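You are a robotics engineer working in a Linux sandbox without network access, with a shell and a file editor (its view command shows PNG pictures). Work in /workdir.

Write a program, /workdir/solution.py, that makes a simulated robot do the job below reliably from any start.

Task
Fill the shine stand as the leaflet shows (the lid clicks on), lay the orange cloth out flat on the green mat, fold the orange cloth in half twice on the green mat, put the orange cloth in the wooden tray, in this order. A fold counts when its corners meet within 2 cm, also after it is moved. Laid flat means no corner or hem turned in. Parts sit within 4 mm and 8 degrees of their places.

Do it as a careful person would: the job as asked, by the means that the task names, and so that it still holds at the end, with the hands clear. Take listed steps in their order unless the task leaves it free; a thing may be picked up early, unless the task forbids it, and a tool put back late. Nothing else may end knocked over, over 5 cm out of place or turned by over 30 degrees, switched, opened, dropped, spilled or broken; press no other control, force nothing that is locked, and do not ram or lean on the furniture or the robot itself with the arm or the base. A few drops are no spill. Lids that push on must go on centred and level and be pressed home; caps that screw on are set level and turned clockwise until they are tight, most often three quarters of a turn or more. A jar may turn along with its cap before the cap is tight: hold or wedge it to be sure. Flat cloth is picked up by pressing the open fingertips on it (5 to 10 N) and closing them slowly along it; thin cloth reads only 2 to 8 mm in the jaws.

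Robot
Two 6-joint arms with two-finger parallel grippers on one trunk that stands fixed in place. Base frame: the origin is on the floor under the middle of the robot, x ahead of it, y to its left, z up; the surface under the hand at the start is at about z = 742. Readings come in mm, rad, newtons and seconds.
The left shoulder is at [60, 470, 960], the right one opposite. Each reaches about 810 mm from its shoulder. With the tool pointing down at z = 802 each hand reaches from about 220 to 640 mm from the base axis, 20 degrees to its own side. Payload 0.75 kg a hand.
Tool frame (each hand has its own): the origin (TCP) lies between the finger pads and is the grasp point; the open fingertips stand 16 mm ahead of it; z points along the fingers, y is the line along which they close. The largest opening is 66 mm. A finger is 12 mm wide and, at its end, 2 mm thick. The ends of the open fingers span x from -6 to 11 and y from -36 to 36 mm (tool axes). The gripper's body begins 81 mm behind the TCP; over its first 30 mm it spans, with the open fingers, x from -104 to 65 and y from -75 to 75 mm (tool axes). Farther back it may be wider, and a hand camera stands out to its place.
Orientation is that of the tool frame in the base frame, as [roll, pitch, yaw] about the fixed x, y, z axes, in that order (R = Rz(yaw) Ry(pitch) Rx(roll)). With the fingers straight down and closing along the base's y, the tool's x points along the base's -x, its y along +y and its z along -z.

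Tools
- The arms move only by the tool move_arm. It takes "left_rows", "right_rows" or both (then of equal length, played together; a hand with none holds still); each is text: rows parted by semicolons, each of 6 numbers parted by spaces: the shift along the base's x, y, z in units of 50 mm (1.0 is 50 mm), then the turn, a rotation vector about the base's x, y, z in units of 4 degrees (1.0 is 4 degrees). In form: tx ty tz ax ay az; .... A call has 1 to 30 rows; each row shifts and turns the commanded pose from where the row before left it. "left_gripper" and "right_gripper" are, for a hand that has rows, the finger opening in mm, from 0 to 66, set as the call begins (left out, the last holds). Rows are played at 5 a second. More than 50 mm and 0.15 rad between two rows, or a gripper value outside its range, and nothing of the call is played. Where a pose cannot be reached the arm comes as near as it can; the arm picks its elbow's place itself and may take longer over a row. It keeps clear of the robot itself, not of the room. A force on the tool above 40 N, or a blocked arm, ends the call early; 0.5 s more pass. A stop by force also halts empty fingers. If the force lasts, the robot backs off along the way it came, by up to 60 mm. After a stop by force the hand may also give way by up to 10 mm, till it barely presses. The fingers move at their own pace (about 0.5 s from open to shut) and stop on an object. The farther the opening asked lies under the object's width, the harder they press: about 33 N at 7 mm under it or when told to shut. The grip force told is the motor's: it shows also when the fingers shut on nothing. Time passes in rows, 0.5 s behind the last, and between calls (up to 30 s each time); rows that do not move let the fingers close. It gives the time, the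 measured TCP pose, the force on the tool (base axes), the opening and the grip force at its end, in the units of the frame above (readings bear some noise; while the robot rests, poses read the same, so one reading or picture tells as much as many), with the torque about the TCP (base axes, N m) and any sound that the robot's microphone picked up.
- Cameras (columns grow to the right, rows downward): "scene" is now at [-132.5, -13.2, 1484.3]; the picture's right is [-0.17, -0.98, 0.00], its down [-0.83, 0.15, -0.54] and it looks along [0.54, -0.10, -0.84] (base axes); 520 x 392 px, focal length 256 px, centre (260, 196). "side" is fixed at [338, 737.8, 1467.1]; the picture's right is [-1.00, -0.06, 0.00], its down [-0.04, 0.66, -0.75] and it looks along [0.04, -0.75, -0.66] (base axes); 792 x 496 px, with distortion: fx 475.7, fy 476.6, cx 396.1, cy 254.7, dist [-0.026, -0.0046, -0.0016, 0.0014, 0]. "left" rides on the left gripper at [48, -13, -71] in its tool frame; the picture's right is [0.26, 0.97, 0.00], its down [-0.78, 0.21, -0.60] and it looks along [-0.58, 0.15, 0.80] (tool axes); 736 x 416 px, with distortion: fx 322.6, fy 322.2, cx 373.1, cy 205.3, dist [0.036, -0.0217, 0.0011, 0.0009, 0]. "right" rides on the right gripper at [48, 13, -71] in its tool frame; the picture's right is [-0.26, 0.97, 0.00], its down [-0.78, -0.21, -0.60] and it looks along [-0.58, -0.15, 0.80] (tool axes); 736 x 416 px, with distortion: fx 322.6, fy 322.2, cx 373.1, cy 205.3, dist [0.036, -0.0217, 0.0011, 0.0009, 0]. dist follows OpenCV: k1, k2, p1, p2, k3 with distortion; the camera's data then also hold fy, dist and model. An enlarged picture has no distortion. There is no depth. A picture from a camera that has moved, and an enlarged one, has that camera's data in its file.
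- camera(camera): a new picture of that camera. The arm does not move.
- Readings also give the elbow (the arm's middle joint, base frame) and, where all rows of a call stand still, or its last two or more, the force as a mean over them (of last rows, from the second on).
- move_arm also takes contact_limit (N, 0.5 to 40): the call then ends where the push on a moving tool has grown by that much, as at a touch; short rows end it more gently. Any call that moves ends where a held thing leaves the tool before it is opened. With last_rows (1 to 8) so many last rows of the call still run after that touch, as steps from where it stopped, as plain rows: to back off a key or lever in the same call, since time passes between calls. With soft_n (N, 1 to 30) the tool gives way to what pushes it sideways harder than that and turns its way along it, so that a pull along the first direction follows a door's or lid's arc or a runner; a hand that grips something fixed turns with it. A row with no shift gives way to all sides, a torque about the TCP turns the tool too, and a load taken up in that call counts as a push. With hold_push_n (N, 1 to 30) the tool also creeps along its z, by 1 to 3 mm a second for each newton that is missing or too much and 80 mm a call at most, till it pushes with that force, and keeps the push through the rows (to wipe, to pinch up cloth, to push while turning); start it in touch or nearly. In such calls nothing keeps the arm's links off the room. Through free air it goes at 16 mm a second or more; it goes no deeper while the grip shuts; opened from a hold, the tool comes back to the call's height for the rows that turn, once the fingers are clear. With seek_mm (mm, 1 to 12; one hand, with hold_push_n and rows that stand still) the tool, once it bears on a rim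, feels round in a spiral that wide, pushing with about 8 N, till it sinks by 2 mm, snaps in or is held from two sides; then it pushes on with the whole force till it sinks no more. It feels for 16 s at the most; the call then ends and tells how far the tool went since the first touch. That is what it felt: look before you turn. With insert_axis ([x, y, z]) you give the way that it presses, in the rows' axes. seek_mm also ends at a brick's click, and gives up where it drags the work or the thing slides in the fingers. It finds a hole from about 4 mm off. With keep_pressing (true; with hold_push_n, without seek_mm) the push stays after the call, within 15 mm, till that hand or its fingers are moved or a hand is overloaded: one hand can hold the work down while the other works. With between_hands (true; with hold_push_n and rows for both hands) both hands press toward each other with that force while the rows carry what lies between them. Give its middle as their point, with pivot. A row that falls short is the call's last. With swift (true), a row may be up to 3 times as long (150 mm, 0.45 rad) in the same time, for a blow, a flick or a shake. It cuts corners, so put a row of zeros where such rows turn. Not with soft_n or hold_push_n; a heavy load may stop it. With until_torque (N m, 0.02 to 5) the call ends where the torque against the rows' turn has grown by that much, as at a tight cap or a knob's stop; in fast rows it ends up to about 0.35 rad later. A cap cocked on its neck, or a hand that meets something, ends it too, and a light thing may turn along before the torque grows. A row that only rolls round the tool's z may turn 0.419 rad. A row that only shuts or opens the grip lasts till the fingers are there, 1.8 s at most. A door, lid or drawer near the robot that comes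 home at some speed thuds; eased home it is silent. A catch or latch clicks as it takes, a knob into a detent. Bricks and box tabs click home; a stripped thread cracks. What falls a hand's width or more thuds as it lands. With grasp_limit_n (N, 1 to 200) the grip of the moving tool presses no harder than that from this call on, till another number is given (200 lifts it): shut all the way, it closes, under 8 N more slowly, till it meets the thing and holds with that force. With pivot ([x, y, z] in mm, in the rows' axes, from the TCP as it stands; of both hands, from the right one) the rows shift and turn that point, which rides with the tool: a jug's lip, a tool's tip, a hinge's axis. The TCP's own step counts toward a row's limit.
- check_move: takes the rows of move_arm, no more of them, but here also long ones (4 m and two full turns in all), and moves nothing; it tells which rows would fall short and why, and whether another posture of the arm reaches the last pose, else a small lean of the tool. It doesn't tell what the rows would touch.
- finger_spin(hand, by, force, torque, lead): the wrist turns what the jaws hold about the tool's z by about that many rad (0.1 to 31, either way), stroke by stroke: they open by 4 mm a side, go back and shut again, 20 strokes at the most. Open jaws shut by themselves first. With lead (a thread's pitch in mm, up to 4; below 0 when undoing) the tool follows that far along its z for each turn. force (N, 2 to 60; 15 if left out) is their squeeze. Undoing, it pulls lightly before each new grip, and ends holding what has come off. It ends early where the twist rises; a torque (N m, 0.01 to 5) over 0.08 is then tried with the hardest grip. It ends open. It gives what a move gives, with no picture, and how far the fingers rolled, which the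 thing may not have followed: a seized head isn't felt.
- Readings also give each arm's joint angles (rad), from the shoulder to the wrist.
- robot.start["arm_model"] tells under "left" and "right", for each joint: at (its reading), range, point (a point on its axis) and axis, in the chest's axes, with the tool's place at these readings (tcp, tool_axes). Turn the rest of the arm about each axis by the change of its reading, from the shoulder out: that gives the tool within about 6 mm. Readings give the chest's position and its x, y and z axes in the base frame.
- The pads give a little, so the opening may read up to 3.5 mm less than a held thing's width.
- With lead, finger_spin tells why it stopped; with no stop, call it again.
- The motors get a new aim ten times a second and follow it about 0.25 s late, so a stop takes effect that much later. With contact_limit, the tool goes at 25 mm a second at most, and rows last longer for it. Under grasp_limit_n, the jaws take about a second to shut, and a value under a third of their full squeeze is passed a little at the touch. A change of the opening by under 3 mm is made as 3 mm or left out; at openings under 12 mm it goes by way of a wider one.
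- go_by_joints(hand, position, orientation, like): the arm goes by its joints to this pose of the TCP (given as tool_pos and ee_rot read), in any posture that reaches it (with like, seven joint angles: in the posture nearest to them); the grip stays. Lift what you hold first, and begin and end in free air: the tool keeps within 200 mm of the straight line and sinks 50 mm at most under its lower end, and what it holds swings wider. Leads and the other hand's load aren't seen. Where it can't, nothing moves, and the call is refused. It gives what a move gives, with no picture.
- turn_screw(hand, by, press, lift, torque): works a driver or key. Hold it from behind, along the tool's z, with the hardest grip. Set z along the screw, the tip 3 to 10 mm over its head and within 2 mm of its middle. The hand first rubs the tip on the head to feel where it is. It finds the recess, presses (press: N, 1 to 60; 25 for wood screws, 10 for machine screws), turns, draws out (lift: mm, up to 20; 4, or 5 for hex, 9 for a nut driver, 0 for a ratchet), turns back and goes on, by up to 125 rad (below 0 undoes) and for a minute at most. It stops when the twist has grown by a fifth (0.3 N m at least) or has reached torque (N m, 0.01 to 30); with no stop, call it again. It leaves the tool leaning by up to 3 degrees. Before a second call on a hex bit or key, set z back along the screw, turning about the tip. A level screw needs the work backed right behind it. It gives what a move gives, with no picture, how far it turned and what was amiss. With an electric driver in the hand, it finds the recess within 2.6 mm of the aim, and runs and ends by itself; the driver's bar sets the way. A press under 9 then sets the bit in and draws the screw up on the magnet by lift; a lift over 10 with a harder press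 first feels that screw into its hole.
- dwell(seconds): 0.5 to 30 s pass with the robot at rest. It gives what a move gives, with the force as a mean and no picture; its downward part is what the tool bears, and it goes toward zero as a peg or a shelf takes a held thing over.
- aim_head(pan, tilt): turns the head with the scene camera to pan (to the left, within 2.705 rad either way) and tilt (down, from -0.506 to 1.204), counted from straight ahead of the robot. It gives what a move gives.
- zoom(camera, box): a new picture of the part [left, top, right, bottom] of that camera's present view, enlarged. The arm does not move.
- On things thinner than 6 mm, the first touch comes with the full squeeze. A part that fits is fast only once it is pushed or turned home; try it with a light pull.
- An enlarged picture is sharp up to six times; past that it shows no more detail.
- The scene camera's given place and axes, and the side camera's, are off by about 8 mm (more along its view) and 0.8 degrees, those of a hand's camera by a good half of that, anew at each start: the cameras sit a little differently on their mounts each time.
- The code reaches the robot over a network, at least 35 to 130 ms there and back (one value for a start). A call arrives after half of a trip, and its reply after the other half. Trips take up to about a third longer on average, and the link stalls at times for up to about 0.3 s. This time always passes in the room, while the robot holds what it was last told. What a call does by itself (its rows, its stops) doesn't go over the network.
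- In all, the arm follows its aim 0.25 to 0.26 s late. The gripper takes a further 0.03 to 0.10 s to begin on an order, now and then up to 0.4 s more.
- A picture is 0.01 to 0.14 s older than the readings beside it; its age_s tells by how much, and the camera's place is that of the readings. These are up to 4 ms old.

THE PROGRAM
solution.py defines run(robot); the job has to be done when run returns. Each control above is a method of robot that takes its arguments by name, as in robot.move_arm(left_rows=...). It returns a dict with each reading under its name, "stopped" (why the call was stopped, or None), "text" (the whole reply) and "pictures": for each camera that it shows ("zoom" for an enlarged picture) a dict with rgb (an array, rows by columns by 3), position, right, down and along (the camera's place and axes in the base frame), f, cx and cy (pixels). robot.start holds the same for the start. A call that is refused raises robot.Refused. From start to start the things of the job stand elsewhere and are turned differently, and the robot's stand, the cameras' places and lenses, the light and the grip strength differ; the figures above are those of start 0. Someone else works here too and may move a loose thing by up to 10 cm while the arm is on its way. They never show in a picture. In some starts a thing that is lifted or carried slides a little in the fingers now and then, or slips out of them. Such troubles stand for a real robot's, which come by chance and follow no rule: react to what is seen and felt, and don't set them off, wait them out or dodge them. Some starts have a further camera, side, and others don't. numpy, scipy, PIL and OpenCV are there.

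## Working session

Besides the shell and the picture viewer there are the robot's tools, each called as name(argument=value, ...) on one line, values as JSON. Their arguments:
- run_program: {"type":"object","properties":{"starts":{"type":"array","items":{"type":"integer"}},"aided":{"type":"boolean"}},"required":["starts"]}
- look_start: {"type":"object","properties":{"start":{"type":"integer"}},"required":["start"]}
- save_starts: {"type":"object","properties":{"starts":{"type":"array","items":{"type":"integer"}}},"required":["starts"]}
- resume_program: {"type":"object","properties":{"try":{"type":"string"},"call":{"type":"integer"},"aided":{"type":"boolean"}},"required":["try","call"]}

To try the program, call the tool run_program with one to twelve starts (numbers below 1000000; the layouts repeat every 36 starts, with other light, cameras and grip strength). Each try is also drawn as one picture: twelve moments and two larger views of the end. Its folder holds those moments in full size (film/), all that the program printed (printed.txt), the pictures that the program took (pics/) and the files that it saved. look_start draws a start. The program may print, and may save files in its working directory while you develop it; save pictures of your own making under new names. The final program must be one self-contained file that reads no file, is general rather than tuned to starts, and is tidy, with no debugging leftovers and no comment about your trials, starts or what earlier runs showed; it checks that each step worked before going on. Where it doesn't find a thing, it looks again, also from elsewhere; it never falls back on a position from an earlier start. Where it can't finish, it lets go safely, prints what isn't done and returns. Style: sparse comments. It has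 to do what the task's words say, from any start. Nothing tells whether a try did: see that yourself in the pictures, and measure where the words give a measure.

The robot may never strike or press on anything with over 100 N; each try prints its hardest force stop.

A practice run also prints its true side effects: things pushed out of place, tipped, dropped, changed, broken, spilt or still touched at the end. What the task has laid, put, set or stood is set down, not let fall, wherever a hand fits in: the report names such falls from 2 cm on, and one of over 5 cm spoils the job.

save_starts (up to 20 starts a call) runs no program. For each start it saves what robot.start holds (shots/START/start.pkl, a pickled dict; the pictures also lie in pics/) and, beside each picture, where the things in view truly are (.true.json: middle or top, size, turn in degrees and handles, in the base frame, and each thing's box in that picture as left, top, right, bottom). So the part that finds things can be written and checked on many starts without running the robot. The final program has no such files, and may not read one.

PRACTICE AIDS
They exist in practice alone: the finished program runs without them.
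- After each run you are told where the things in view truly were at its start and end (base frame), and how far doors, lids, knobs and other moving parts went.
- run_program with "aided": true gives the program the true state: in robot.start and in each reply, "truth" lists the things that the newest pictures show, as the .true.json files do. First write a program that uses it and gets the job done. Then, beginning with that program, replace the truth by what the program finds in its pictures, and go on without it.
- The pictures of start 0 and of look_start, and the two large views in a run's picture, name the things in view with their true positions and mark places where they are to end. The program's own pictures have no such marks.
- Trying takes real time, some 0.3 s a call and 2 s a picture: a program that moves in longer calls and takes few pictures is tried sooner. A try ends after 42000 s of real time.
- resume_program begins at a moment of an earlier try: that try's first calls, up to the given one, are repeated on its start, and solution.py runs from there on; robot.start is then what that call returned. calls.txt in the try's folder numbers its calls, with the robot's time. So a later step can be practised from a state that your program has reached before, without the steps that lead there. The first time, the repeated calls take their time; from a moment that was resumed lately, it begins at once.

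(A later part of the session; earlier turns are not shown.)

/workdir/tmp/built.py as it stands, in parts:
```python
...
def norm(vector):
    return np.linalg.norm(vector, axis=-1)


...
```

```bash
cd /workdir && wc -l solution.py && python3 dev/lint.py solution.py; head -30 solution.py; ls runs | tail -3
```

```text
2079 solution.py
undefined set() lines 2079
"""Fills the shine stand, lays the cloth flat, folds it twice and puts it in the tray."""
import copy
from contextlib import suppress

import cv2
import numpy as np
from scipy import ndimage
from scipy.optimize import least_squares
from scipy.spatial.transform import Rotation

# ---------------------------------------------------------------- geometry (mm, rad)

UP = np.array([0.0, 0.0, 1.0])
TOOL_DOWN = np.diag([-1.0, 1.0, -1.0])
POSE_SCALE = np.array([1, 1, 1, 0.003, 0.003, 0.003])
MAT_Z = 742.0
TABLE_Z = MAT_Z - 2


def rot(vector):
    return cv2.Rodrigues(np.asarray(vector, float))[0]


def rotvec(matrix):
    return Rotation.from_matrix(matrix).as_rotvec()


def rot_y(angle):
    c, s = np.cos(angle), np.sin(angle)
    return np.array([[c, 0, s], [0, 1, 0], [-s, 0, c]])
096_start4
096_start6
096_start9
```

run_program(starts=[18,19,20,21,22,23,24,25,26,27])

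```text
start 18: the program ran to its end; ended at 458 s after 304 calls; force stops 0; side effects: none; picture: runs/097_start18/film.png
truly, at the start (base frame, mm): small wax tin middle [309.0, 128.0, 755.0], turned -52.0 degrees; white lotion bottle middle [379.0, 377.0, 775.0], turned -4.0 degrees; red shine brush middle [442.0, 221.0, 755.0], turned -62.0 degrees; dauber middle [455.0, 330.0, 797.0], turned -90.0 degrees; blue tin lid middle [343.0, 265.0, 745.0], turned 143.0 degrees; orange cloth middle [569.0, -108.0, 753.0], its own corners [[666.0, -17.0, 744.0], [716.0, -166.0, 743.0], [504.0, -244.0, 743.0], [402.0, -3.0, 743.0]], 52% lying open; green mat top [545.0, -100.0, 742.0], turned -90.0 degrees; wooden tray top [515.0, -450.0, 745.0], turned -90.0 degrees; steel shank middle [405.0, 450.0, 762.0], turned 0.0 degrees; cork filler middle [510.0, 450.0, 762.0], turned 0.0 degrees; pale heel lift middle [405.0, 541.0, 763.0], turned -90.0 degrees; dark heel lift middle [510.0, 541.0, 763.0], turned -90.0 degrees
truly, at the end (base frame, mm): small wax tin middle [545.0, 275.0, 762.0], turned -22.0 degrees; white lotion bottle middle [545.0, 181.0, 783.0], turned -19.0 degrees; red shine brush middle [605.0, 250.0, 763.0], turned -90.0 degrees; dauber middle [604.0, 160.0, 801.0], turned -105.0 degrees; blue tin lid middle [545.0, 275.0, 774.0], turned 154.0 degrees; orange cloth middle [510.0, -443.0, 750.0], its own corners [[600.0, -373.0, 753.0], [595.0, -375.0, 746.0], [598.0, -376.0, 747.0], [590.0, -381.0, 751.0]], 25% lying open; green mat top [545.0, -100.0, 742.0], turned -90.0 degrees; wooden tray top [515.0, -450.0, 745.0], turned -90.0 degrees; steel shank middle [405.0, 450.0, 762.0], turned 0.0 degrees; pale heel lift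 middle [405.0, 541.0, 763.0], turned -90.0 degrees; dark heel lift middle [405.0, 636.0, 763.0], turned -90.0 degrees; cork filler middle [510.0, 450.0, 762.0], turned 0.0 degrees; dark heel lift middle [510.0, 541.0, 763.0], turned -90.0 degrees; wooden tray middle [515.0, -450.0, 753.0], turned -90.0 degrees; pale heel lift middle [510.0, 636.0, 763.0], turned -90.0 degrees; steel toe plate middle [616.0, 538.0, 761.0], turned -90.0 degrees
The job is done.

start 19: the program ran to its end; ended at 476 s after 308 calls; force stops 0; side effects: none; picture: runs/097_start19/film.png
truly, at the start (base frame, mm): small wax tin middle [318.0, 199.0, 754.0], turned -134.0 degrees; white lotion bottle middle [292.0, 369.0, 775.0], turned 141.0 degrees; red shine brush middle [412.0, 227.0, 755.0], turned -85.0 degrees; dauber middle [405.0, 330.0, 797.0], turned -90.0 degrees; blue tin lid middle [334.0, 298.0, 745.0], turned -5.0 degrees; orange cloth middle [504.0, -101.0, 753.0], its own corners [[609.0, -20.0, 744.0], [644.0, -175.0, 743.0], [426.0, -231.0, 743.0], [354.0, 23.0, 743.0]], 52% lying open; green mat top [495.0, -100.0, 742.0], turned -90.0 degrees; wooden tray top [465.0, -450.0, 745.0], turned -90.0 degrees; steel shank middle [355.0, 450.0, 762.0], turned 0.0 degrees; wooden tray middle [465.0, -450.0, 753.0], turned -90.0 degrees; cork filler middle [460.0, 450.0, 762.0], turned 0.0 degrees
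truly, at the end (base frame, mm): small wax tin middle [495.0, 275.0, 762.0], turned -103.0 degrees; white lotion bottle middle [495.0, 181.0, 783.0], turned 127.0 degrees; red shine brush middle [555.0, 250.0, 763.0], turned -90.0 degrees; dauber middle [556.0, 159.0, 801.0], turned -105.0 degrees; blue tin lid middle [495.0, 275.0, 774.0], turned -4.0 degrees; orange cloth middle [462.0, -445.0, 750.0], its own corners [[554.0, -375.0, 754.0], [547.0, -379.0, 746.0], [552.0, -380.0, 746.0], [541.0, -378.0, 751.0]], 26% lying open; green mat top [495.0, -100.0, 742.0], turned -90.0 degrees; wooden tray top [465.0, -450.0, 745.0], turned -90.0 degrees; steel shank middle [355.0, 450.0, 762.0], turned 0.0 degrees; pale heel lift middle [355.0, 541.0, 763.0], turned -90.0 degrees; cork filler middle [460.0, 450.0, 762.0], turned 0.0 degrees; dark heel lift middle [355.0, 636.0, 763.0], turned -90.0 degrees; dark heel lift middle [460.0, 541.0, 763.0], turned -90.0 degrees; wooden tray middle [465.0, -450.0, 753.0], turned -90.0 degrees; pale heel lift middle [460.0, 636.0, 763.0], turned -90.0 degrees; steel toe plate middle [566.0, 538.0, 761.0], turned -90.0 degrees
The job is done.

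start 20: the program ran to its end; ended at 499 s after 324 calls; force stops 0; side effects: none; picture: runs/097_start20/film.png
truly, at the start (base frame, mm): small wax tin middle [304.0, 150.0, 754.0], turned -66.0 degrees; white lotion bottle middle [517.0, 357.0, 775.0], turned -117.0 degrees; red shine brush middle [428.0, 188.0, 755.0], turned 83.0 degrees; dauber middle [405.0, 330.0, 797.0], turned -90.0 degrees; blue tin lid middle [327.0, 354.0, 745.0], turned 105.0 degrees; orange cloth middle [508.0, -118.0, 753.0], its own corners [[602.0, -26.0, 744.0], [654.0, -175.0, 743.0], [445.0, -255.0, 743.0], [343.0, -8.0, 743.0]], 53% lying open; green mat top [495.0, -100.0, 742.0], turned -90.0 degrees; wooden tray top [465.0, -450.0, 745.0], turned -90.0 degrees; steel shank middle [355.0, 450.0, 762.0], turned 0.0 degrees; cork filler middle [460.0, 450.0, 762.0], turned 0.0 degrees; pale heel lift middle [355.0, 541.0, 763.0], turned -90.0 degrees; wooden tray middle [465.0, -450.0, 753.0], turned -90.0 degrees; dark heel lift middle [460.0, 541.0, 763.0], turned -90.0 degrees
truly, at the end (base frame, mm): small wax tin middle [496.0, 276.0, 762.0], turned -68.0 degrees; white lotion bottle middle [495.0, 181.0, 783.0], turned -131.0 degrees; red shine brush middle [557.0, 251.0, 763.0], turned 90.0 degrees; dauber middle [554.0, 159.0, 801.0], turned -91.0 degrees; blue tin lid middle [496.0, 276.0, 774.0], turned -130.0 degrees; orange cloth middle [463.0, -443.0, 750.0], its own corners [[558.0, -375.0, 753.0], [549.0, -377.0, 746.0], [554.0, -379.0, 746.0], [544.0, -376.0, 751.0]], 25% lying open; green mat top [495.0, -100.0, 742.0], turned -90.0 degrees; wooden tray top [465.0, -450.0, 745.0], turned -90.0 degrees; steel shank middle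 [355.0, 450.0, 762.0], turned 0.0 degrees; pale heel lift middle [355.0, 541.0, 763.0], turned -90.0 degrees; dark heel lift middle [355.0, 636.0, 763.0], turned -90.0 degrees; cork filler middle [460.0, 450.0, 762.0], turned 0.0 degrees; dark heel lift middle [460.0, 541.0, 763.0], turned -90.0 degrees; wooden tray middle [465.0, -450.0, 753.0], turned -90.0 degrees; pale heel lift middle [460.0, 636.0, 763.0], turned -90.0 degrees; steel toe plate middle [566.0, 538.0, 761.0], turned -90.0 degrees
The job is done.

start 21: the program ran to its end; ended at 441 s after 293 calls; force stops 0; side effects: none; picture: runs/097_start21/film.png
truly, at the start (base frame, mm): small wax tin middle [263.0, 261.0, 754.0], turned -178.0 degrees; white lotion bottle middle [271.0, 358.0, 775.0], turned 65.0 degrees; red shine brush middle [311.0, 144.0, 756.0], turned -54.0 degrees; dauber middle [355.0, 330.0, 797.0], turned -90.0 degrees; blue tin lid middle [341.0, 248.0, 745.0], turned 174.0 degrees; orange cloth middle [474.0, -115.0, 753.0], its own corners [[588.0, -46.0, 744.0], [605.0, -203.0, 743.0], [386.0, -232.0, 743.0], [335.0, 23.0, 743.0]], 52% lying open; green mat top [445.0, -100.0, 742.0], turned -90.0 degrees; wooden tray top [415.0, -450.0, 745.0], turned -90.0 degrees; steel shank middle [305.0, 450.0, 762.0], turned 0.0 degrees; cork filler middle [410.0, 450.0, 762.0], turned 0.0 degrees; wooden tray middle [415.0, -450.0, 753.0], turned -90.0 degrees
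truly, at the end (base frame, mm): small wax tin middle [445.0, 276.0, 762.0], turned -162.0 degrees; white lotion bottle middle [445.0, 181.0, 783.0], turned 51.0 degrees; red shine brush middle [505.0, 250.0, 763.0], turned -90.0 degrees; dauber middle [505.0, 159.0, 801.0], turned -92.0 degrees; blue tin lid middle [445.0, 276.0, 774.0], turned -155.0 degrees; orange cloth middle [413.0, -443.0, 750.0], its own corners [[500.0, -369.0, 754.0], [500.0, -375.0, 746.0], [503.0, -377.0, 746.0], [490.0, -378.0, 751.0]], 26% lying open; green mat top [445.0, -100.0, 742.0], turned -90.0 degrees; wooden tray top [415.0, -450.0, 745.0], turned -90.0 degrees; steel shank middle [305.0, 450.0, 762.0], turned 0.0 degrees; pale heel lift middle [305.0, 541.0, 763.0], turned -90.0 degrees; cork filler middle [410.0, 450.0, 762.0], turned 0.0 degrees; dark heel lift middle [410.0, 541.0, 763.0], turned -90.0 degrees; wooden tray middle [415.0, -450.0, 753.0], turned -90.0 degrees; dark heel lift middle [305.0, 636.0, 763.0], turned -90.0 degrees; pale heel lift middle [410.0, 636.0, 763.0], turned -90.0 degrees; steel toe plate middle [516.0, 538.0, 761.0], turned -90.0 degrees
The job is done.

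start 22: the program ran to its end; ended at 472 s after 304 calls; force stops 0; side effects: none; picture: runs/097_start22/film.png
truly, at the start (base frame, mm): small wax tin middle [306.0, 192.0, 754.0], turned 103.0 degrees; white lotion bottle middle [352.0, 374.0, 775.0], turned 102.0 degrees; red shine brush middle [372.0, 220.0, 755.0], turned -90.0 degrees; dauber middle [405.0, 330.0, 797.0], turned -90.0 degrees; blue tin lid middle [430.0, 391.0, 745.0], turned 81.0 degrees; orange cloth middle [521.0, -115.0, 753.0], its own corners [[630.0, -37.0, 744.0], [658.0, -193.0, 743.0], [445.0, -240.0, 743.0], [374.0, 17.0, 743.0]], 52% lying open; green mat top [495.0, -100.0, 742.0], turned -90.0 degrees; wooden tray top [465.0, -450.0, 745.0], turned -90.0 degrees; steel shank middle [355.0, 450.0, 762.0], turned 0.0 degrees; cork filler middle [460.0, 450.0, 762.0], turned 0.0 degrees; pale heel lift middle [355.0, 541.0, 763.0], turned -90.0 degrees; dark heel lift middle [460.0, 541.0, 763.0], turned -90.0 degrees
truly, at the end (base frame, mm): small wax tin middle [495.0, 275.0, 762.0], turned 119.0 degrees; white lotion bottle middle [495.0, 179.0, 783.0], turned 87.0 degrees; red shine brush middle [555.0, 250.0, 763.0], turned -90.0 degrees; dauber middle [556.0, 159.0, 801.0], turned -105.0 degrees; blue tin lid middle [495.0, 275.0, 774.0], turned -22.0 degrees; orange cloth middle [463.0, -444.0, 750.0], its own corners [[557.0, -377.0, 751.0], [547.0, -377.0, 746.0], [552.0, -377.0, 747.0], [544.0, -381.0, 749.0]], 26% lying open; green mat top [495.0, -100.0, 742.0], turned -90.0 degrees; wooden tray top [465.0, -450.0, 745.0], turned -90.0 degrees; steel shank middle [355.0, 450.0, 762.0], turned 0.0 degrees; pale heel lift middle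 [355.0, 541.0, 763.0], turned -90.0 degrees; cork filler middle [460.0, 450.0, 762.0], turned 0.0 degrees; dark heel lift middle [355.0, 636.0, 763.0], turned -90.0 degrees; dark heel lift middle [460.0, 541.0, 763.0], turned -90.0 degrees; wooden tray middle [465.0, -450.0, 753.0], turned -90.0 degrees; pale heel lift middle [460.0, 636.0, 763.0], turned -90.0 degrees; steel toe plate middle [566.0, 538.0, 761.0], turned -90.0 degrees
The job is done.

start 23: the program ran to its end; ended at 475 s after 306 calls; force stops 0; side effects: none; picture: runs/097_start23/film.png
truly, at the start (base frame, mm): small wax tin middle [308.0, 257.0, 754.0], turned -176.0 degrees; white lotion bottle middle [305.0, 325.0, 775.0], turned 116.0 degrees; red shine brush middle [360.0, 151.0, 756.0], turned 107.0 degrees; dauber middle [405.0, 330.0, 797.0], turned -90.0 degrees; blue tin lid middle [414.0, 262.0, 745.0], turned -65.0 degrees; orange cloth middle [529.0, -64.0, 753.0], its own corners [[635.0, 17.0, 745.0], [668.0, -137.0, 743.0], [449.0, -192.0, 743.0], [382.0, 65.0, 743.0]], 53% lying open; green mat top [495.0, -100.0, 742.0], turned -90.0 degrees; wooden tray top [465.0, -450.0, 745.0], turned -90.0 degrees; wooden tray middle [465.0, -450.0, 753.0], turned -90.0 degrees
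truly, at the end (base frame, mm): small wax tin middle [495.0, 276.0, 762.0], turned -144.0 degrees; white lotion bottle middle [496.0, 180.0, 783.0], turned 117.0 degrees; red shine brush middle [555.0, 251.0, 763.0], turned 90.0 degrees; dauber middle [557.0, 159.0, 801.0], turned -105.0 degrees; blue tin lid middle [495.0, 276.0, 774.0], turned -65.0 degrees; orange cloth middle [464.0, -445.0, 750.0], its own corners [[558.0, -373.0, 750.0], [550.0, -377.0, 746.0], [554.0, -379.0, 747.0], [546.0, -379.0, 749.0]], 26% lying open; green mat top [495.0, -100.0, 742.0], turned -90.0 degrees; wooden tray top [465.0, -450.0, 745.0], turned -90.0 degrees; steel shank middle [355.0, 450.0, 762.0], turned 0.0 degrees; pale heel lift middle [355.0, 541.0, 763.0], turned -90.0 degrees; cork filler middle [460.0, 450.0, 762.0], turned 0.0 degrees; dark heel lift middle [355.0, 636.0, 763.0], turned -90.0 degrees; dark heel lift middle [460.0, 541.0, 763.0], turned -90.0 degrees; wooden tray middle [465.0, -450.0, 753.0], turned -90.0 degrees; pale heel lift middle [460.0, 636.0, 763.0], turned -90.0 degrees; steel toe plate middle [566.0, 538.0, 761.0], turned -90.0 degrees
The job is done.

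start 24: the program ran to its end; ended at 490 s after 308 calls; force stops 0; side effects: none; picture: runs/097_start24/film.png
truly, at the start (base frame, mm): small wax tin middle [307.0, 170.0, 754.0], turned -86.0 degrees; white lotion bottle middle [351.0, 363.0, 775.0], turned 68.0 degrees; red shine brush middle [387.0, 196.0, 755.0], turned -93.0 degrees; dauber middle [405.0, 330.0, 797.0], turned -90.0 degrees; blue tin lid middle [304.0, 281.0, 745.0], turned -82.0 degrees; orange cloth middle [525.0, -139.0, 753.0], its own corners [[600.0, -29.0, 743.0], [681.0, -164.0, 743.0], [489.0, -285.0, 743.0], [337.0, -69.0, 743.0]], 53% lying open; green mat top [495.0, -100.0, 742.0], turned -90.0 degrees; wooden tray top [465.0, -450.0, 745.0], turned -90.0 degrees; cork filler middle [460.0, 450.0, 762.0], turned 0.0 degrees; steel shank middle [355.0, 450.0, 762.0], turned 0.0 degrees; dark heel lift middle [460.0, 541.0, 763.0], turned -90.0 degrees; pale heel lift middle [355.0, 541.0, 763.0], turned -90.0 degrees; steel toe plate middle [566.0, 538.0, 761.0], turned -90.0 degrees; pale heel lift middle [460.0, 636.0, 763.0], turned -90.0 degrees; dark heel lift middle [355.0, 636.0, 763.0], turned -90.0 degrees; ribbed top piece middle [565.0, 636.0, 763.0], turned -90.0 degrees
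truly, at the end (base frame, mm): small wax tin middle [495.0, 276.0, 762.0], turned -56.0 degrees; white lotion bottle middle [496.0, 181.0, 783.0], turned 53.0 degrees; red shine brush middle [555.0, 251.0, 763.0], turned -90.0 degrees; dauber middle [556.0, 160.0, 801.0], turned -105.0 degrees; blue tin lid middle [495.0, 276.0, 774.0], turned -24.0 degrees; orange cloth middle [464.0, -444.0, 750.0], its own corners [[559.0, -380.0, 750.0], [548.0, -378.0, 746.0], [553.0, -380.0, 746.0], [550.0, -382.0, 748.0]], 25% lying open; green mat top [495.0, -100.0, 742.0], turned -90.0 degrees; wooden tray top [465.0, -450.0, 745.0], turned -90.0 degrees; steel shank middle [355.0, 450.0, 762.0], turned 0.0 degrees; pale heel lift middle [355.0, 541.0, 763.0], turned -90.0 degrees; cork filler middle [460.0, 450.0, 762.0], turned 0.0 degrees; dark heel lift middle [355.0, 636.0, 763.0], turned -90.0 degrees; dark heel lift middle [460.0, 541.0, 763.0], turned -90.0 degrees; wooden tray middle [465.0, -450.0, 753.0], turned -90.0 degrees; pale heel lift middle [460.0, 636.0, 763.0], turned -90.0 degrees; steel toe plate middle [566.0, 538.0, 761.0], turned -90.0 degrees
The job is done.

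start 25: the program ran to its end; ended at 495 s after 323 calls; force stops 0; side effects: none; picture: runs/097_start25/film.png
truly, at the start (base frame, mm): small wax tin middle [346.0, 109.0, 754.0], turned 102.0 degrees; white lotion bottle middle [346.0, 325.0, 775.0], turned -108.0 degrees; red shine brush middle [435.0, 107.0, 756.0], turned -115.0 degrees; dauber middle [455.0, 280.0, 797.0], turned -90.0 degrees; blue tin lid middle [374.0, 229.0, 745.0], turned 83.0 degrees; orange cloth middle [559.0, -182.0, 752.0], its own corners [[654.0, -90.0, 743.0], [704.0, -241.0, 743.0], [505.0, -317.0, 743.0], [396.0, -73.0, 743.0]], 53% lying open; green mat top [545.0, -150.0, 742.0], turned -90.0 degrees; wooden tray top [515.0, -500.0, 745.0], turned -90.0 degrees; steel shank middle [405.0, 400.0, 762.0], turned 0.0 degrees; cork filler middle [510.0, 400.0, 762.0], turned 0.0 degrees; wooden tray middle [515.0, -500.0, 753.0], turned -90.0 degrees
truly, at the end (base frame, mm): small wax tin middle [545.0, 226.0, 762.0], turned 130.0 degrees; white lotion bottle middle [545.0, 131.0, 783.0], turned -93.0 degrees; red shine brush middle [605.0, 201.0, 763.0], turned -90.0 degrees; dauber middle [607.0, 110.0, 801.0], turned -93.0 degrees; blue tin lid middle [545.0, 226.0, 774.0], turned 70.0 degrees; orange cloth middle [512.0, -492.0, 750.0], its own corners [[601.0, -419.0, 754.0], [594.0, -422.0, 746.0], [599.0, -422.0, 747.0], [591.0, -421.0, 751.0]], 26% lying open; green mat top [545.0, -150.0, 742.0], turned -90.0 degrees; wooden tray top [515.0, -500.0, 745.0], turned -90.0 degrees; pale heel lift middle [405.0, 491.0, 763.0], turned -90.0 degrees; steel shank middle [405.0, 400.0, 762.0], turned 0.0 degrees; dark heel lift middle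 [405.0, 586.0, 763.0], turned -90.0 degrees; dark heel lift middle [510.0, 491.0, 763.0], turned -90.0 degrees; cork filler middle [510.0, 400.0, 762.0], turned 0.0 degrees; wooden tray middle [515.0, -500.0, 753.0], turned -90.0 degrees; pale heel lift middle [510.0, 586.0, 763.0], turned -90.0 degrees; steel toe plate middle [616.0, 489.0, 761.0], turned -90.0 degrees
The job is done.

start 26: the program ran to its end; ended at 486 s after 303 calls; force stops 0; side effects: none; picture: runs/097_start26/film.png
truly, at the start (base frame, mm): small wax tin middle [342.0, 179.0, 754.0], turned -85.0 degrees; white lotion bottle middle [315.0, 358.0, 775.0], turned -38.0 degrees; red shine brush middle [418.0, 159.0, 756.0], turned -105.0 degrees; dauber middle [405.0, 330.0, 797.0], turned -90.0 degrees; blue tin lid middle [312.0, 263.0, 745.0], turned 88.0 degrees; orange cloth middle [500.0, -114.0, 753.0], its own corners [[598.0, -26.0, 744.0], [644.0, -178.0, 743.0], [433.0, -249.0, 743.0], [340.0, -5.0, 743.0]], 51% lying open; green mat top [495.0, -100.0, 742.0], turned -90.0 degrees; wooden tray top [465.0, -450.0, 745.0], turned -90.0 degrees; steel shank middle [355.0, 450.0, 762.0], turned 0.0 degrees; cork filler middle [460.0, 450.0, 762.0], turned 0.0 degrees
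truly, at the end (base frame, mm): small wax tin middle [495.0, 274.0, 762.0], turned -52.0 degrees; white lotion bottle middle [495.0, 181.0, 783.0], turned -53.0 degrees; red shine brush middle [556.0, 250.0, 763.0], turned -89.0 degrees; dauber middle [557.0, 159.0, 801.0], turned -106.0 degrees; blue tin lid middle [495.0, 274.0, 774.0], turned 103.0 degrees; orange cloth middle [460.0, -439.0, 750.0], its own corners [[551.0, -368.0, 749.0], [543.0, -369.0, 746.0], [548.0, -371.0, 747.0], [544.0, -379.0, 749.0]], 25% lying open; green mat top [495.0, -100.0, 742.0], turned -90.0 degrees; wooden tray top [465.0, -450.0, 745.0], turned -90.0 degrees; steel shank middle [355.0, 450.0, 762.0], turned 0.0 degrees; pale heel lift middle [355.0, 541.0, 763.0], turned -90.0 degrees; cork filler middle [460.0, 450.0, 762.0], turned 0.0 degrees; dark heel lift middle [355.0, 636.0, 763.0], turned -90.0 degrees; dark heel lift middle [460.0, 541.0, 763.0], turned -90.0 degrees; wooden tray middle [465.0, -450.0, 753.0], turned -90.0 degrees; pale heel lift middle [460.0, 636.0, 763.0], turned -90.0 degrees; steel toe plate middle [566.0, 538.0, 761.0], turned -90.0 degrees
The job is done.

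start 27: the program ran to its end; ended at 465 s after 304 calls; force stops 0; side effects: none; picture: runs/097_start27/film.png
truly, at the start (base frame, mm): small wax tin middle [407.0, 178.0, 754.0], turned -120.0 degrees; white lotion bottle middle [264.0, 356.0, 775.0], turned 29.0 degrees; red shine brush middle [343.0, 289.0, 755.0], turned 103.0 degrees; dauber middle [405.0, 330.0, 797.0], turned -90.0 degrees; blue tin lid middle [471.0, 369.0, 745.0], turned -26.0 degrees; orange cloth middle [546.0, -109.0, 753.0], its own corners [[622.0, 0.0, 744.0], [702.0, -137.0, 743.0], [510.0, -255.0, 743.0], [362.0, -41.0, 743.0]], 52% lying open; green mat top [495.0, -100.0, 742.0], turned -90.0 degrees; wooden tray top [465.0, -450.0, 745.0], turned -90.0 degrees; steel shank middle [355.0, 450.0, 762.0], turned 0.0 degrees; cork filler middle [460.0, 450.0, 762.0], turned 0.0 degrees
truly, at the end (base frame, mm): small wax tin middle [495.0, 276.0, 762.0], turned -105.0 degrees; white lotion bottle middle [497.0, 179.0, 783.0], turned 15.0 degrees; red shine brush middle [556.0, 251.0, 763.0], turned 90.0 degrees; dauber middle [556.0, 159.0, 801.0], turned -90.0 degrees; blue tin lid middle [495.0, 276.0, 774.0], turned -131.0 degrees; orange cloth middle [465.0, -451.0, 750.0], its own corners [[555.0, -378.0, 752.0], [550.0, -383.0, 746.0], [551.0, -382.0, 747.0], [542.0, -384.0, 750.0]], 26% lying open; green mat top [495.0, -100.0, 742.0], turned -90.0 degrees; wooden tray top [465.0, -450.0, 745.0], turned -90.0 degrees; steel shank middle [355.0, 450.0, 762.0], turned 0.0 degrees; pale heel lift middle [355.0, 541.0, 763.0], turned -90.0 degrees; cork filler middle [460.0, 450.0, 762.0], turned 0.0 degrees; dark heel lift middle [355.0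, 636.0, 763.0], turned -90.0 degrees; dark heel lift middle [460.0, 541.0, 763.0], turned -90.0 degrees; wooden tray middle [465.0, -450.0, 753.0], turned -90.0 degrees; pale heel lift middle [460.0, 636.0, 763.0], turned -90.0 degrees; steel toe plate middle [566.0, 538.0, 761.0], turned -90.0 degrees
The job is done.
```

```bash
cd /workdir && cat > dev/judge097.py <<'E'
import numpy as np, itertools
D={
18:((545,-100),[[600,-373,753],[595,-375,746],[598,-376,747],[590,-381,751]],(545,275),(545,181),(605,250),(604,160)),
19:((495,-100),[[554,-375,754],[547,-379,746],[552,-380,746],[541,-378,751]],(495,275),(495,181),(555,250),(556,159)),
20:((495,-100),[[558,-375,753],[549,-377,746],[554,-379,746],[544,-376,751]],(496,276),(495,181),(557,251),(554,159)),
21:((445,-100),[[500,-369,754],[500,-375,746],[503,-377,746],[490,-378,751]],(445,276),(445,181),(505,250),(505,159)),
22:((495,-100),[[557,-377,751],[547,-377,746],[552,-377,747],[544,-381,749]],(495,275),(495,179),(555,250),(556,159)),
23:((495,-100),[[558,-373,750],[550,-377,746],[554,-379,747],[546,-379,749]],(495,276),(496,180),(555,251),(557,159)),
24:((495,-100),[[559,-380,750],[548,-378,746],[553,-380,746],[550,-382,748]],(495,276),(496,181),(555,251),(556,160)),
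25:((545,-150),[[601,-419,754],[594,-422,746],[599,-422,747],[591,-421,751]],(545,226),(545,131),(605,201),(607,110)),
26:((495,-100),[[551,-368,749],[543,-369,746],[548,-371,747],[544,-379,749]],(495,274),(495,181),(556,250),(557,159)),
27:((495,-100),[[555,-378,752],[550,-383,746],[551,-382,747],[542,-384,750]],(495,276),(497,179),(556,251),(556,159)),
}
nom=[(0.5,375),(0.5,280),(60.5,350),(61,259)]
for s,(m,c,*p) in D.items():
    c=np.array(c,float)
    d=max(np.linalg.norm(a-b) for a,b in itertools.combinations(c,2))
    print(s,'corners %.1f'%d,[round(float(np.linalg.norm(np.subtract(q,m)-n)),1) for q,n in zip(p,nom)])
E
python3 dev/judge097.py; for s in 18 19 20 21 22 23 24 25 26 27; do echo "== $s"; cat runs/097_start$s/printed.txt; done; ls runs/097_start18 runs/097_start18/film
```

```text
18 corners 13.0 [0.5, 1.1, 0.5, 2.2]
19 corners 13.7 [0.5, 1.1, 0.5, 0.0]
20 corners 14.2 [1.1, 1.1, 1.8, 2.0]
21 corners 14.0 [1.1, 1.1, 0.5, 1.0]
22 corners 13.7 [0.5, 1.1, 0.5, 0.0]
23 corners 13.5 [1.1, 0.5, 1.1, 1.0]
24 corners 11.9 [1.1, 1.1, 1.1, 1.0]
25 corners 11.0 [1.1, 1.1, 1.1, 1.4]
26 corners 13.0 [1.1, 1.1, 0.5, 1.0]
27 corners 14.5 [1.1, 1.8, 1.1, 0.0]
== 18
The job is done.
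== 19
The job is done.
== 20
The job is done.
== 21
The job is done.
== 22
The job is done.
== 23
The job is done.
== 24
The job is done.
== 25
The job is done.
== 26
The job is done.
== 27
The job is done.
runs/097_start18:
calls.txt
film
film.png
pics
printed.txt
solution.py

runs/097_start18/film:
00_0s.png
01_18s.png
02_45s.png
03_72s.png
04_99s.png
05_127s.png
06_151s.png
07_190s.png
08_240s.png
09_309s.png
10_369s.png
11_458s.png
```

View /workdir/runs/097_start18/film.png

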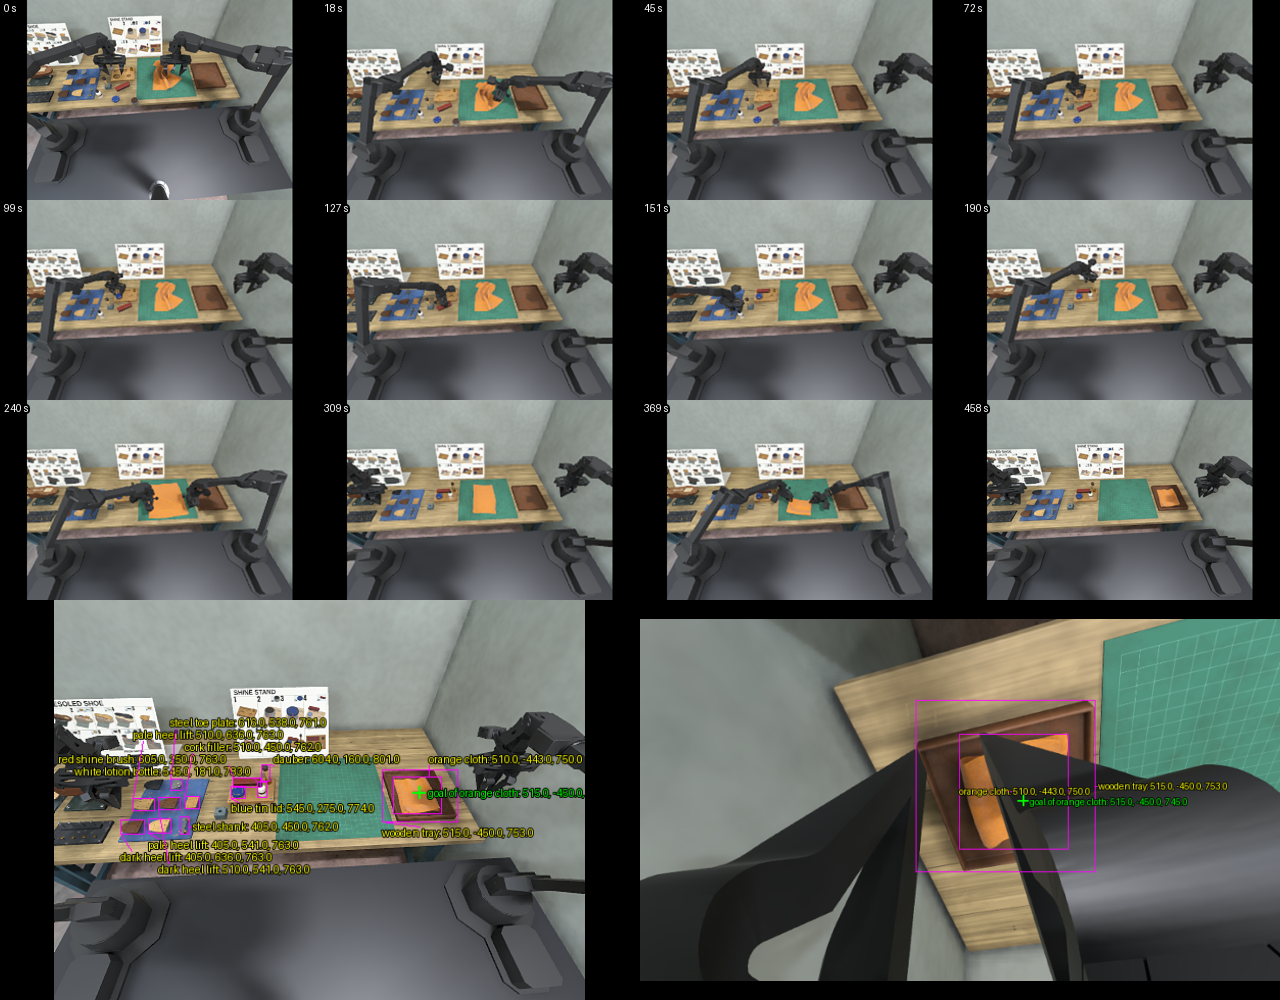

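```bash
cd /workdir && ls runs/097_start18/pics | grep png | tr '\n' ' '; echo; grep -n -i "zoom\|camera" runs/097_start18/calls.txt | cut -c1-150 | tail -60
```

```text
000_left.png 000_right.png 000_scene.png 000_side.png 006_scene.png 007_zoom.png 009_left.png 010_right.png 013_left.png 014_right.png 016_left.png 017_right.png 020_left.png 021_right.png 023_left.png 024_right.png 027_left.png 028_right.png 030_left.png 031_right.png 034_zoom.png 035_zoom.png 037_left.png 040_left.png 042_zoom.png 045_left.png 054_left.png 055_zoom.png 064_left.png 066_zoom.png 067_zoom.png 070_left.png 080_left.png 081_zoom.png 099_left.png 101_zoom.png 102_zoom.png 105_left.png 114_left.png 115_zoom.png 124_left.png 127_zoom.png 128_zoom.png 130_left.png 140_left.png 141_zoom.png 151_left.png 153_zoom.png 154_zoom.png 156_left.png 163_left.png 164_zoom.png 173_left.png 176_zoom.png 177_zoom.png 183_zoom.png 198_zoom.png 205_zoom.png 211_zoom.png 217_zoom.png 226_zoom.png 233_zoom.png 240_zoom.png 247_zoom.png 254_zoom.png 265_zoom.png 273_zoom.png 278_zoom.png 280_right.png 281_left.png 294_zoom.png 297_zoom.png 303_zoom.png 304_zoom.png 305_zoom.png 311_zoom.png 318_zoom.png 319_zoom.png 325_zoom.png 337_zoom.png 343_zoom.png 
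30:30 38.6 s zoom
32:32 42.1 s camera
34:34 45.5 s camera
36:36 48.3 s zoom
38:38 55.3 s camera
46:46 65.6 s camera
47:47 65.6 s zoom
54:54 74.0 s camera
56:56 77.0 s zoom
57:57 77.1 s zoom
59:59 83.3 s camera
67:67 93.5 s camera
68:68 93.6 s zoom
83:83 111.8 s camera
85:85 114.9 s zoom
86:86 115.0 s zoom
88:88 120.8 s camera
96:96 130.3 s camera
97:97 130.4 s zoom
105:105 138.9 s camera
107:107 142.7 s zoom
108:108 142.8 s zoom
110:110 147.9 s camera
118:118 160.2 s camera
119:119 160.3 s zoom
128:128 170.8 s camera
130:130 174.0 s zoom
131:131 174.1 s zoom
133:133 179.1 s camera
139:139 188.3 s camera
140:140 188.3 s zoom
148:148 198.7 s camera
150:150 202.1 s zoom
151:151 202.2 s zoom
157:157 209.9 s zoom
170:170 236.1 s zoom
176:176 244.1 s zoom
182:182 252.7 s zoom
187:187 259.8 s zoom
195:195 274.6 s zoom
202:202 288.1 s zoom
208:208 295.3 s zoom
214:214 308.6 s zoom
221:221 319.3 s zoom
231:231 336.1 s zoom
238:238 350.9 s zoom
243:243 361.1 s zoom
245:245 366.1 s camera
246:246 366.2 s camera
258:258 383.5 s zoom
261:261 387.9 s zoom
266:266 395.3 s zoom
267:267 395.5 s zoom
268:268 395.6 s zoom
274:274 403.9 s zoom
280:280 416.3 s zoom
281:281 416.4 s zoom
287:287 424.6 s zoom
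298:298 447.2 s zoom
304:304 458.4 s zoom
```

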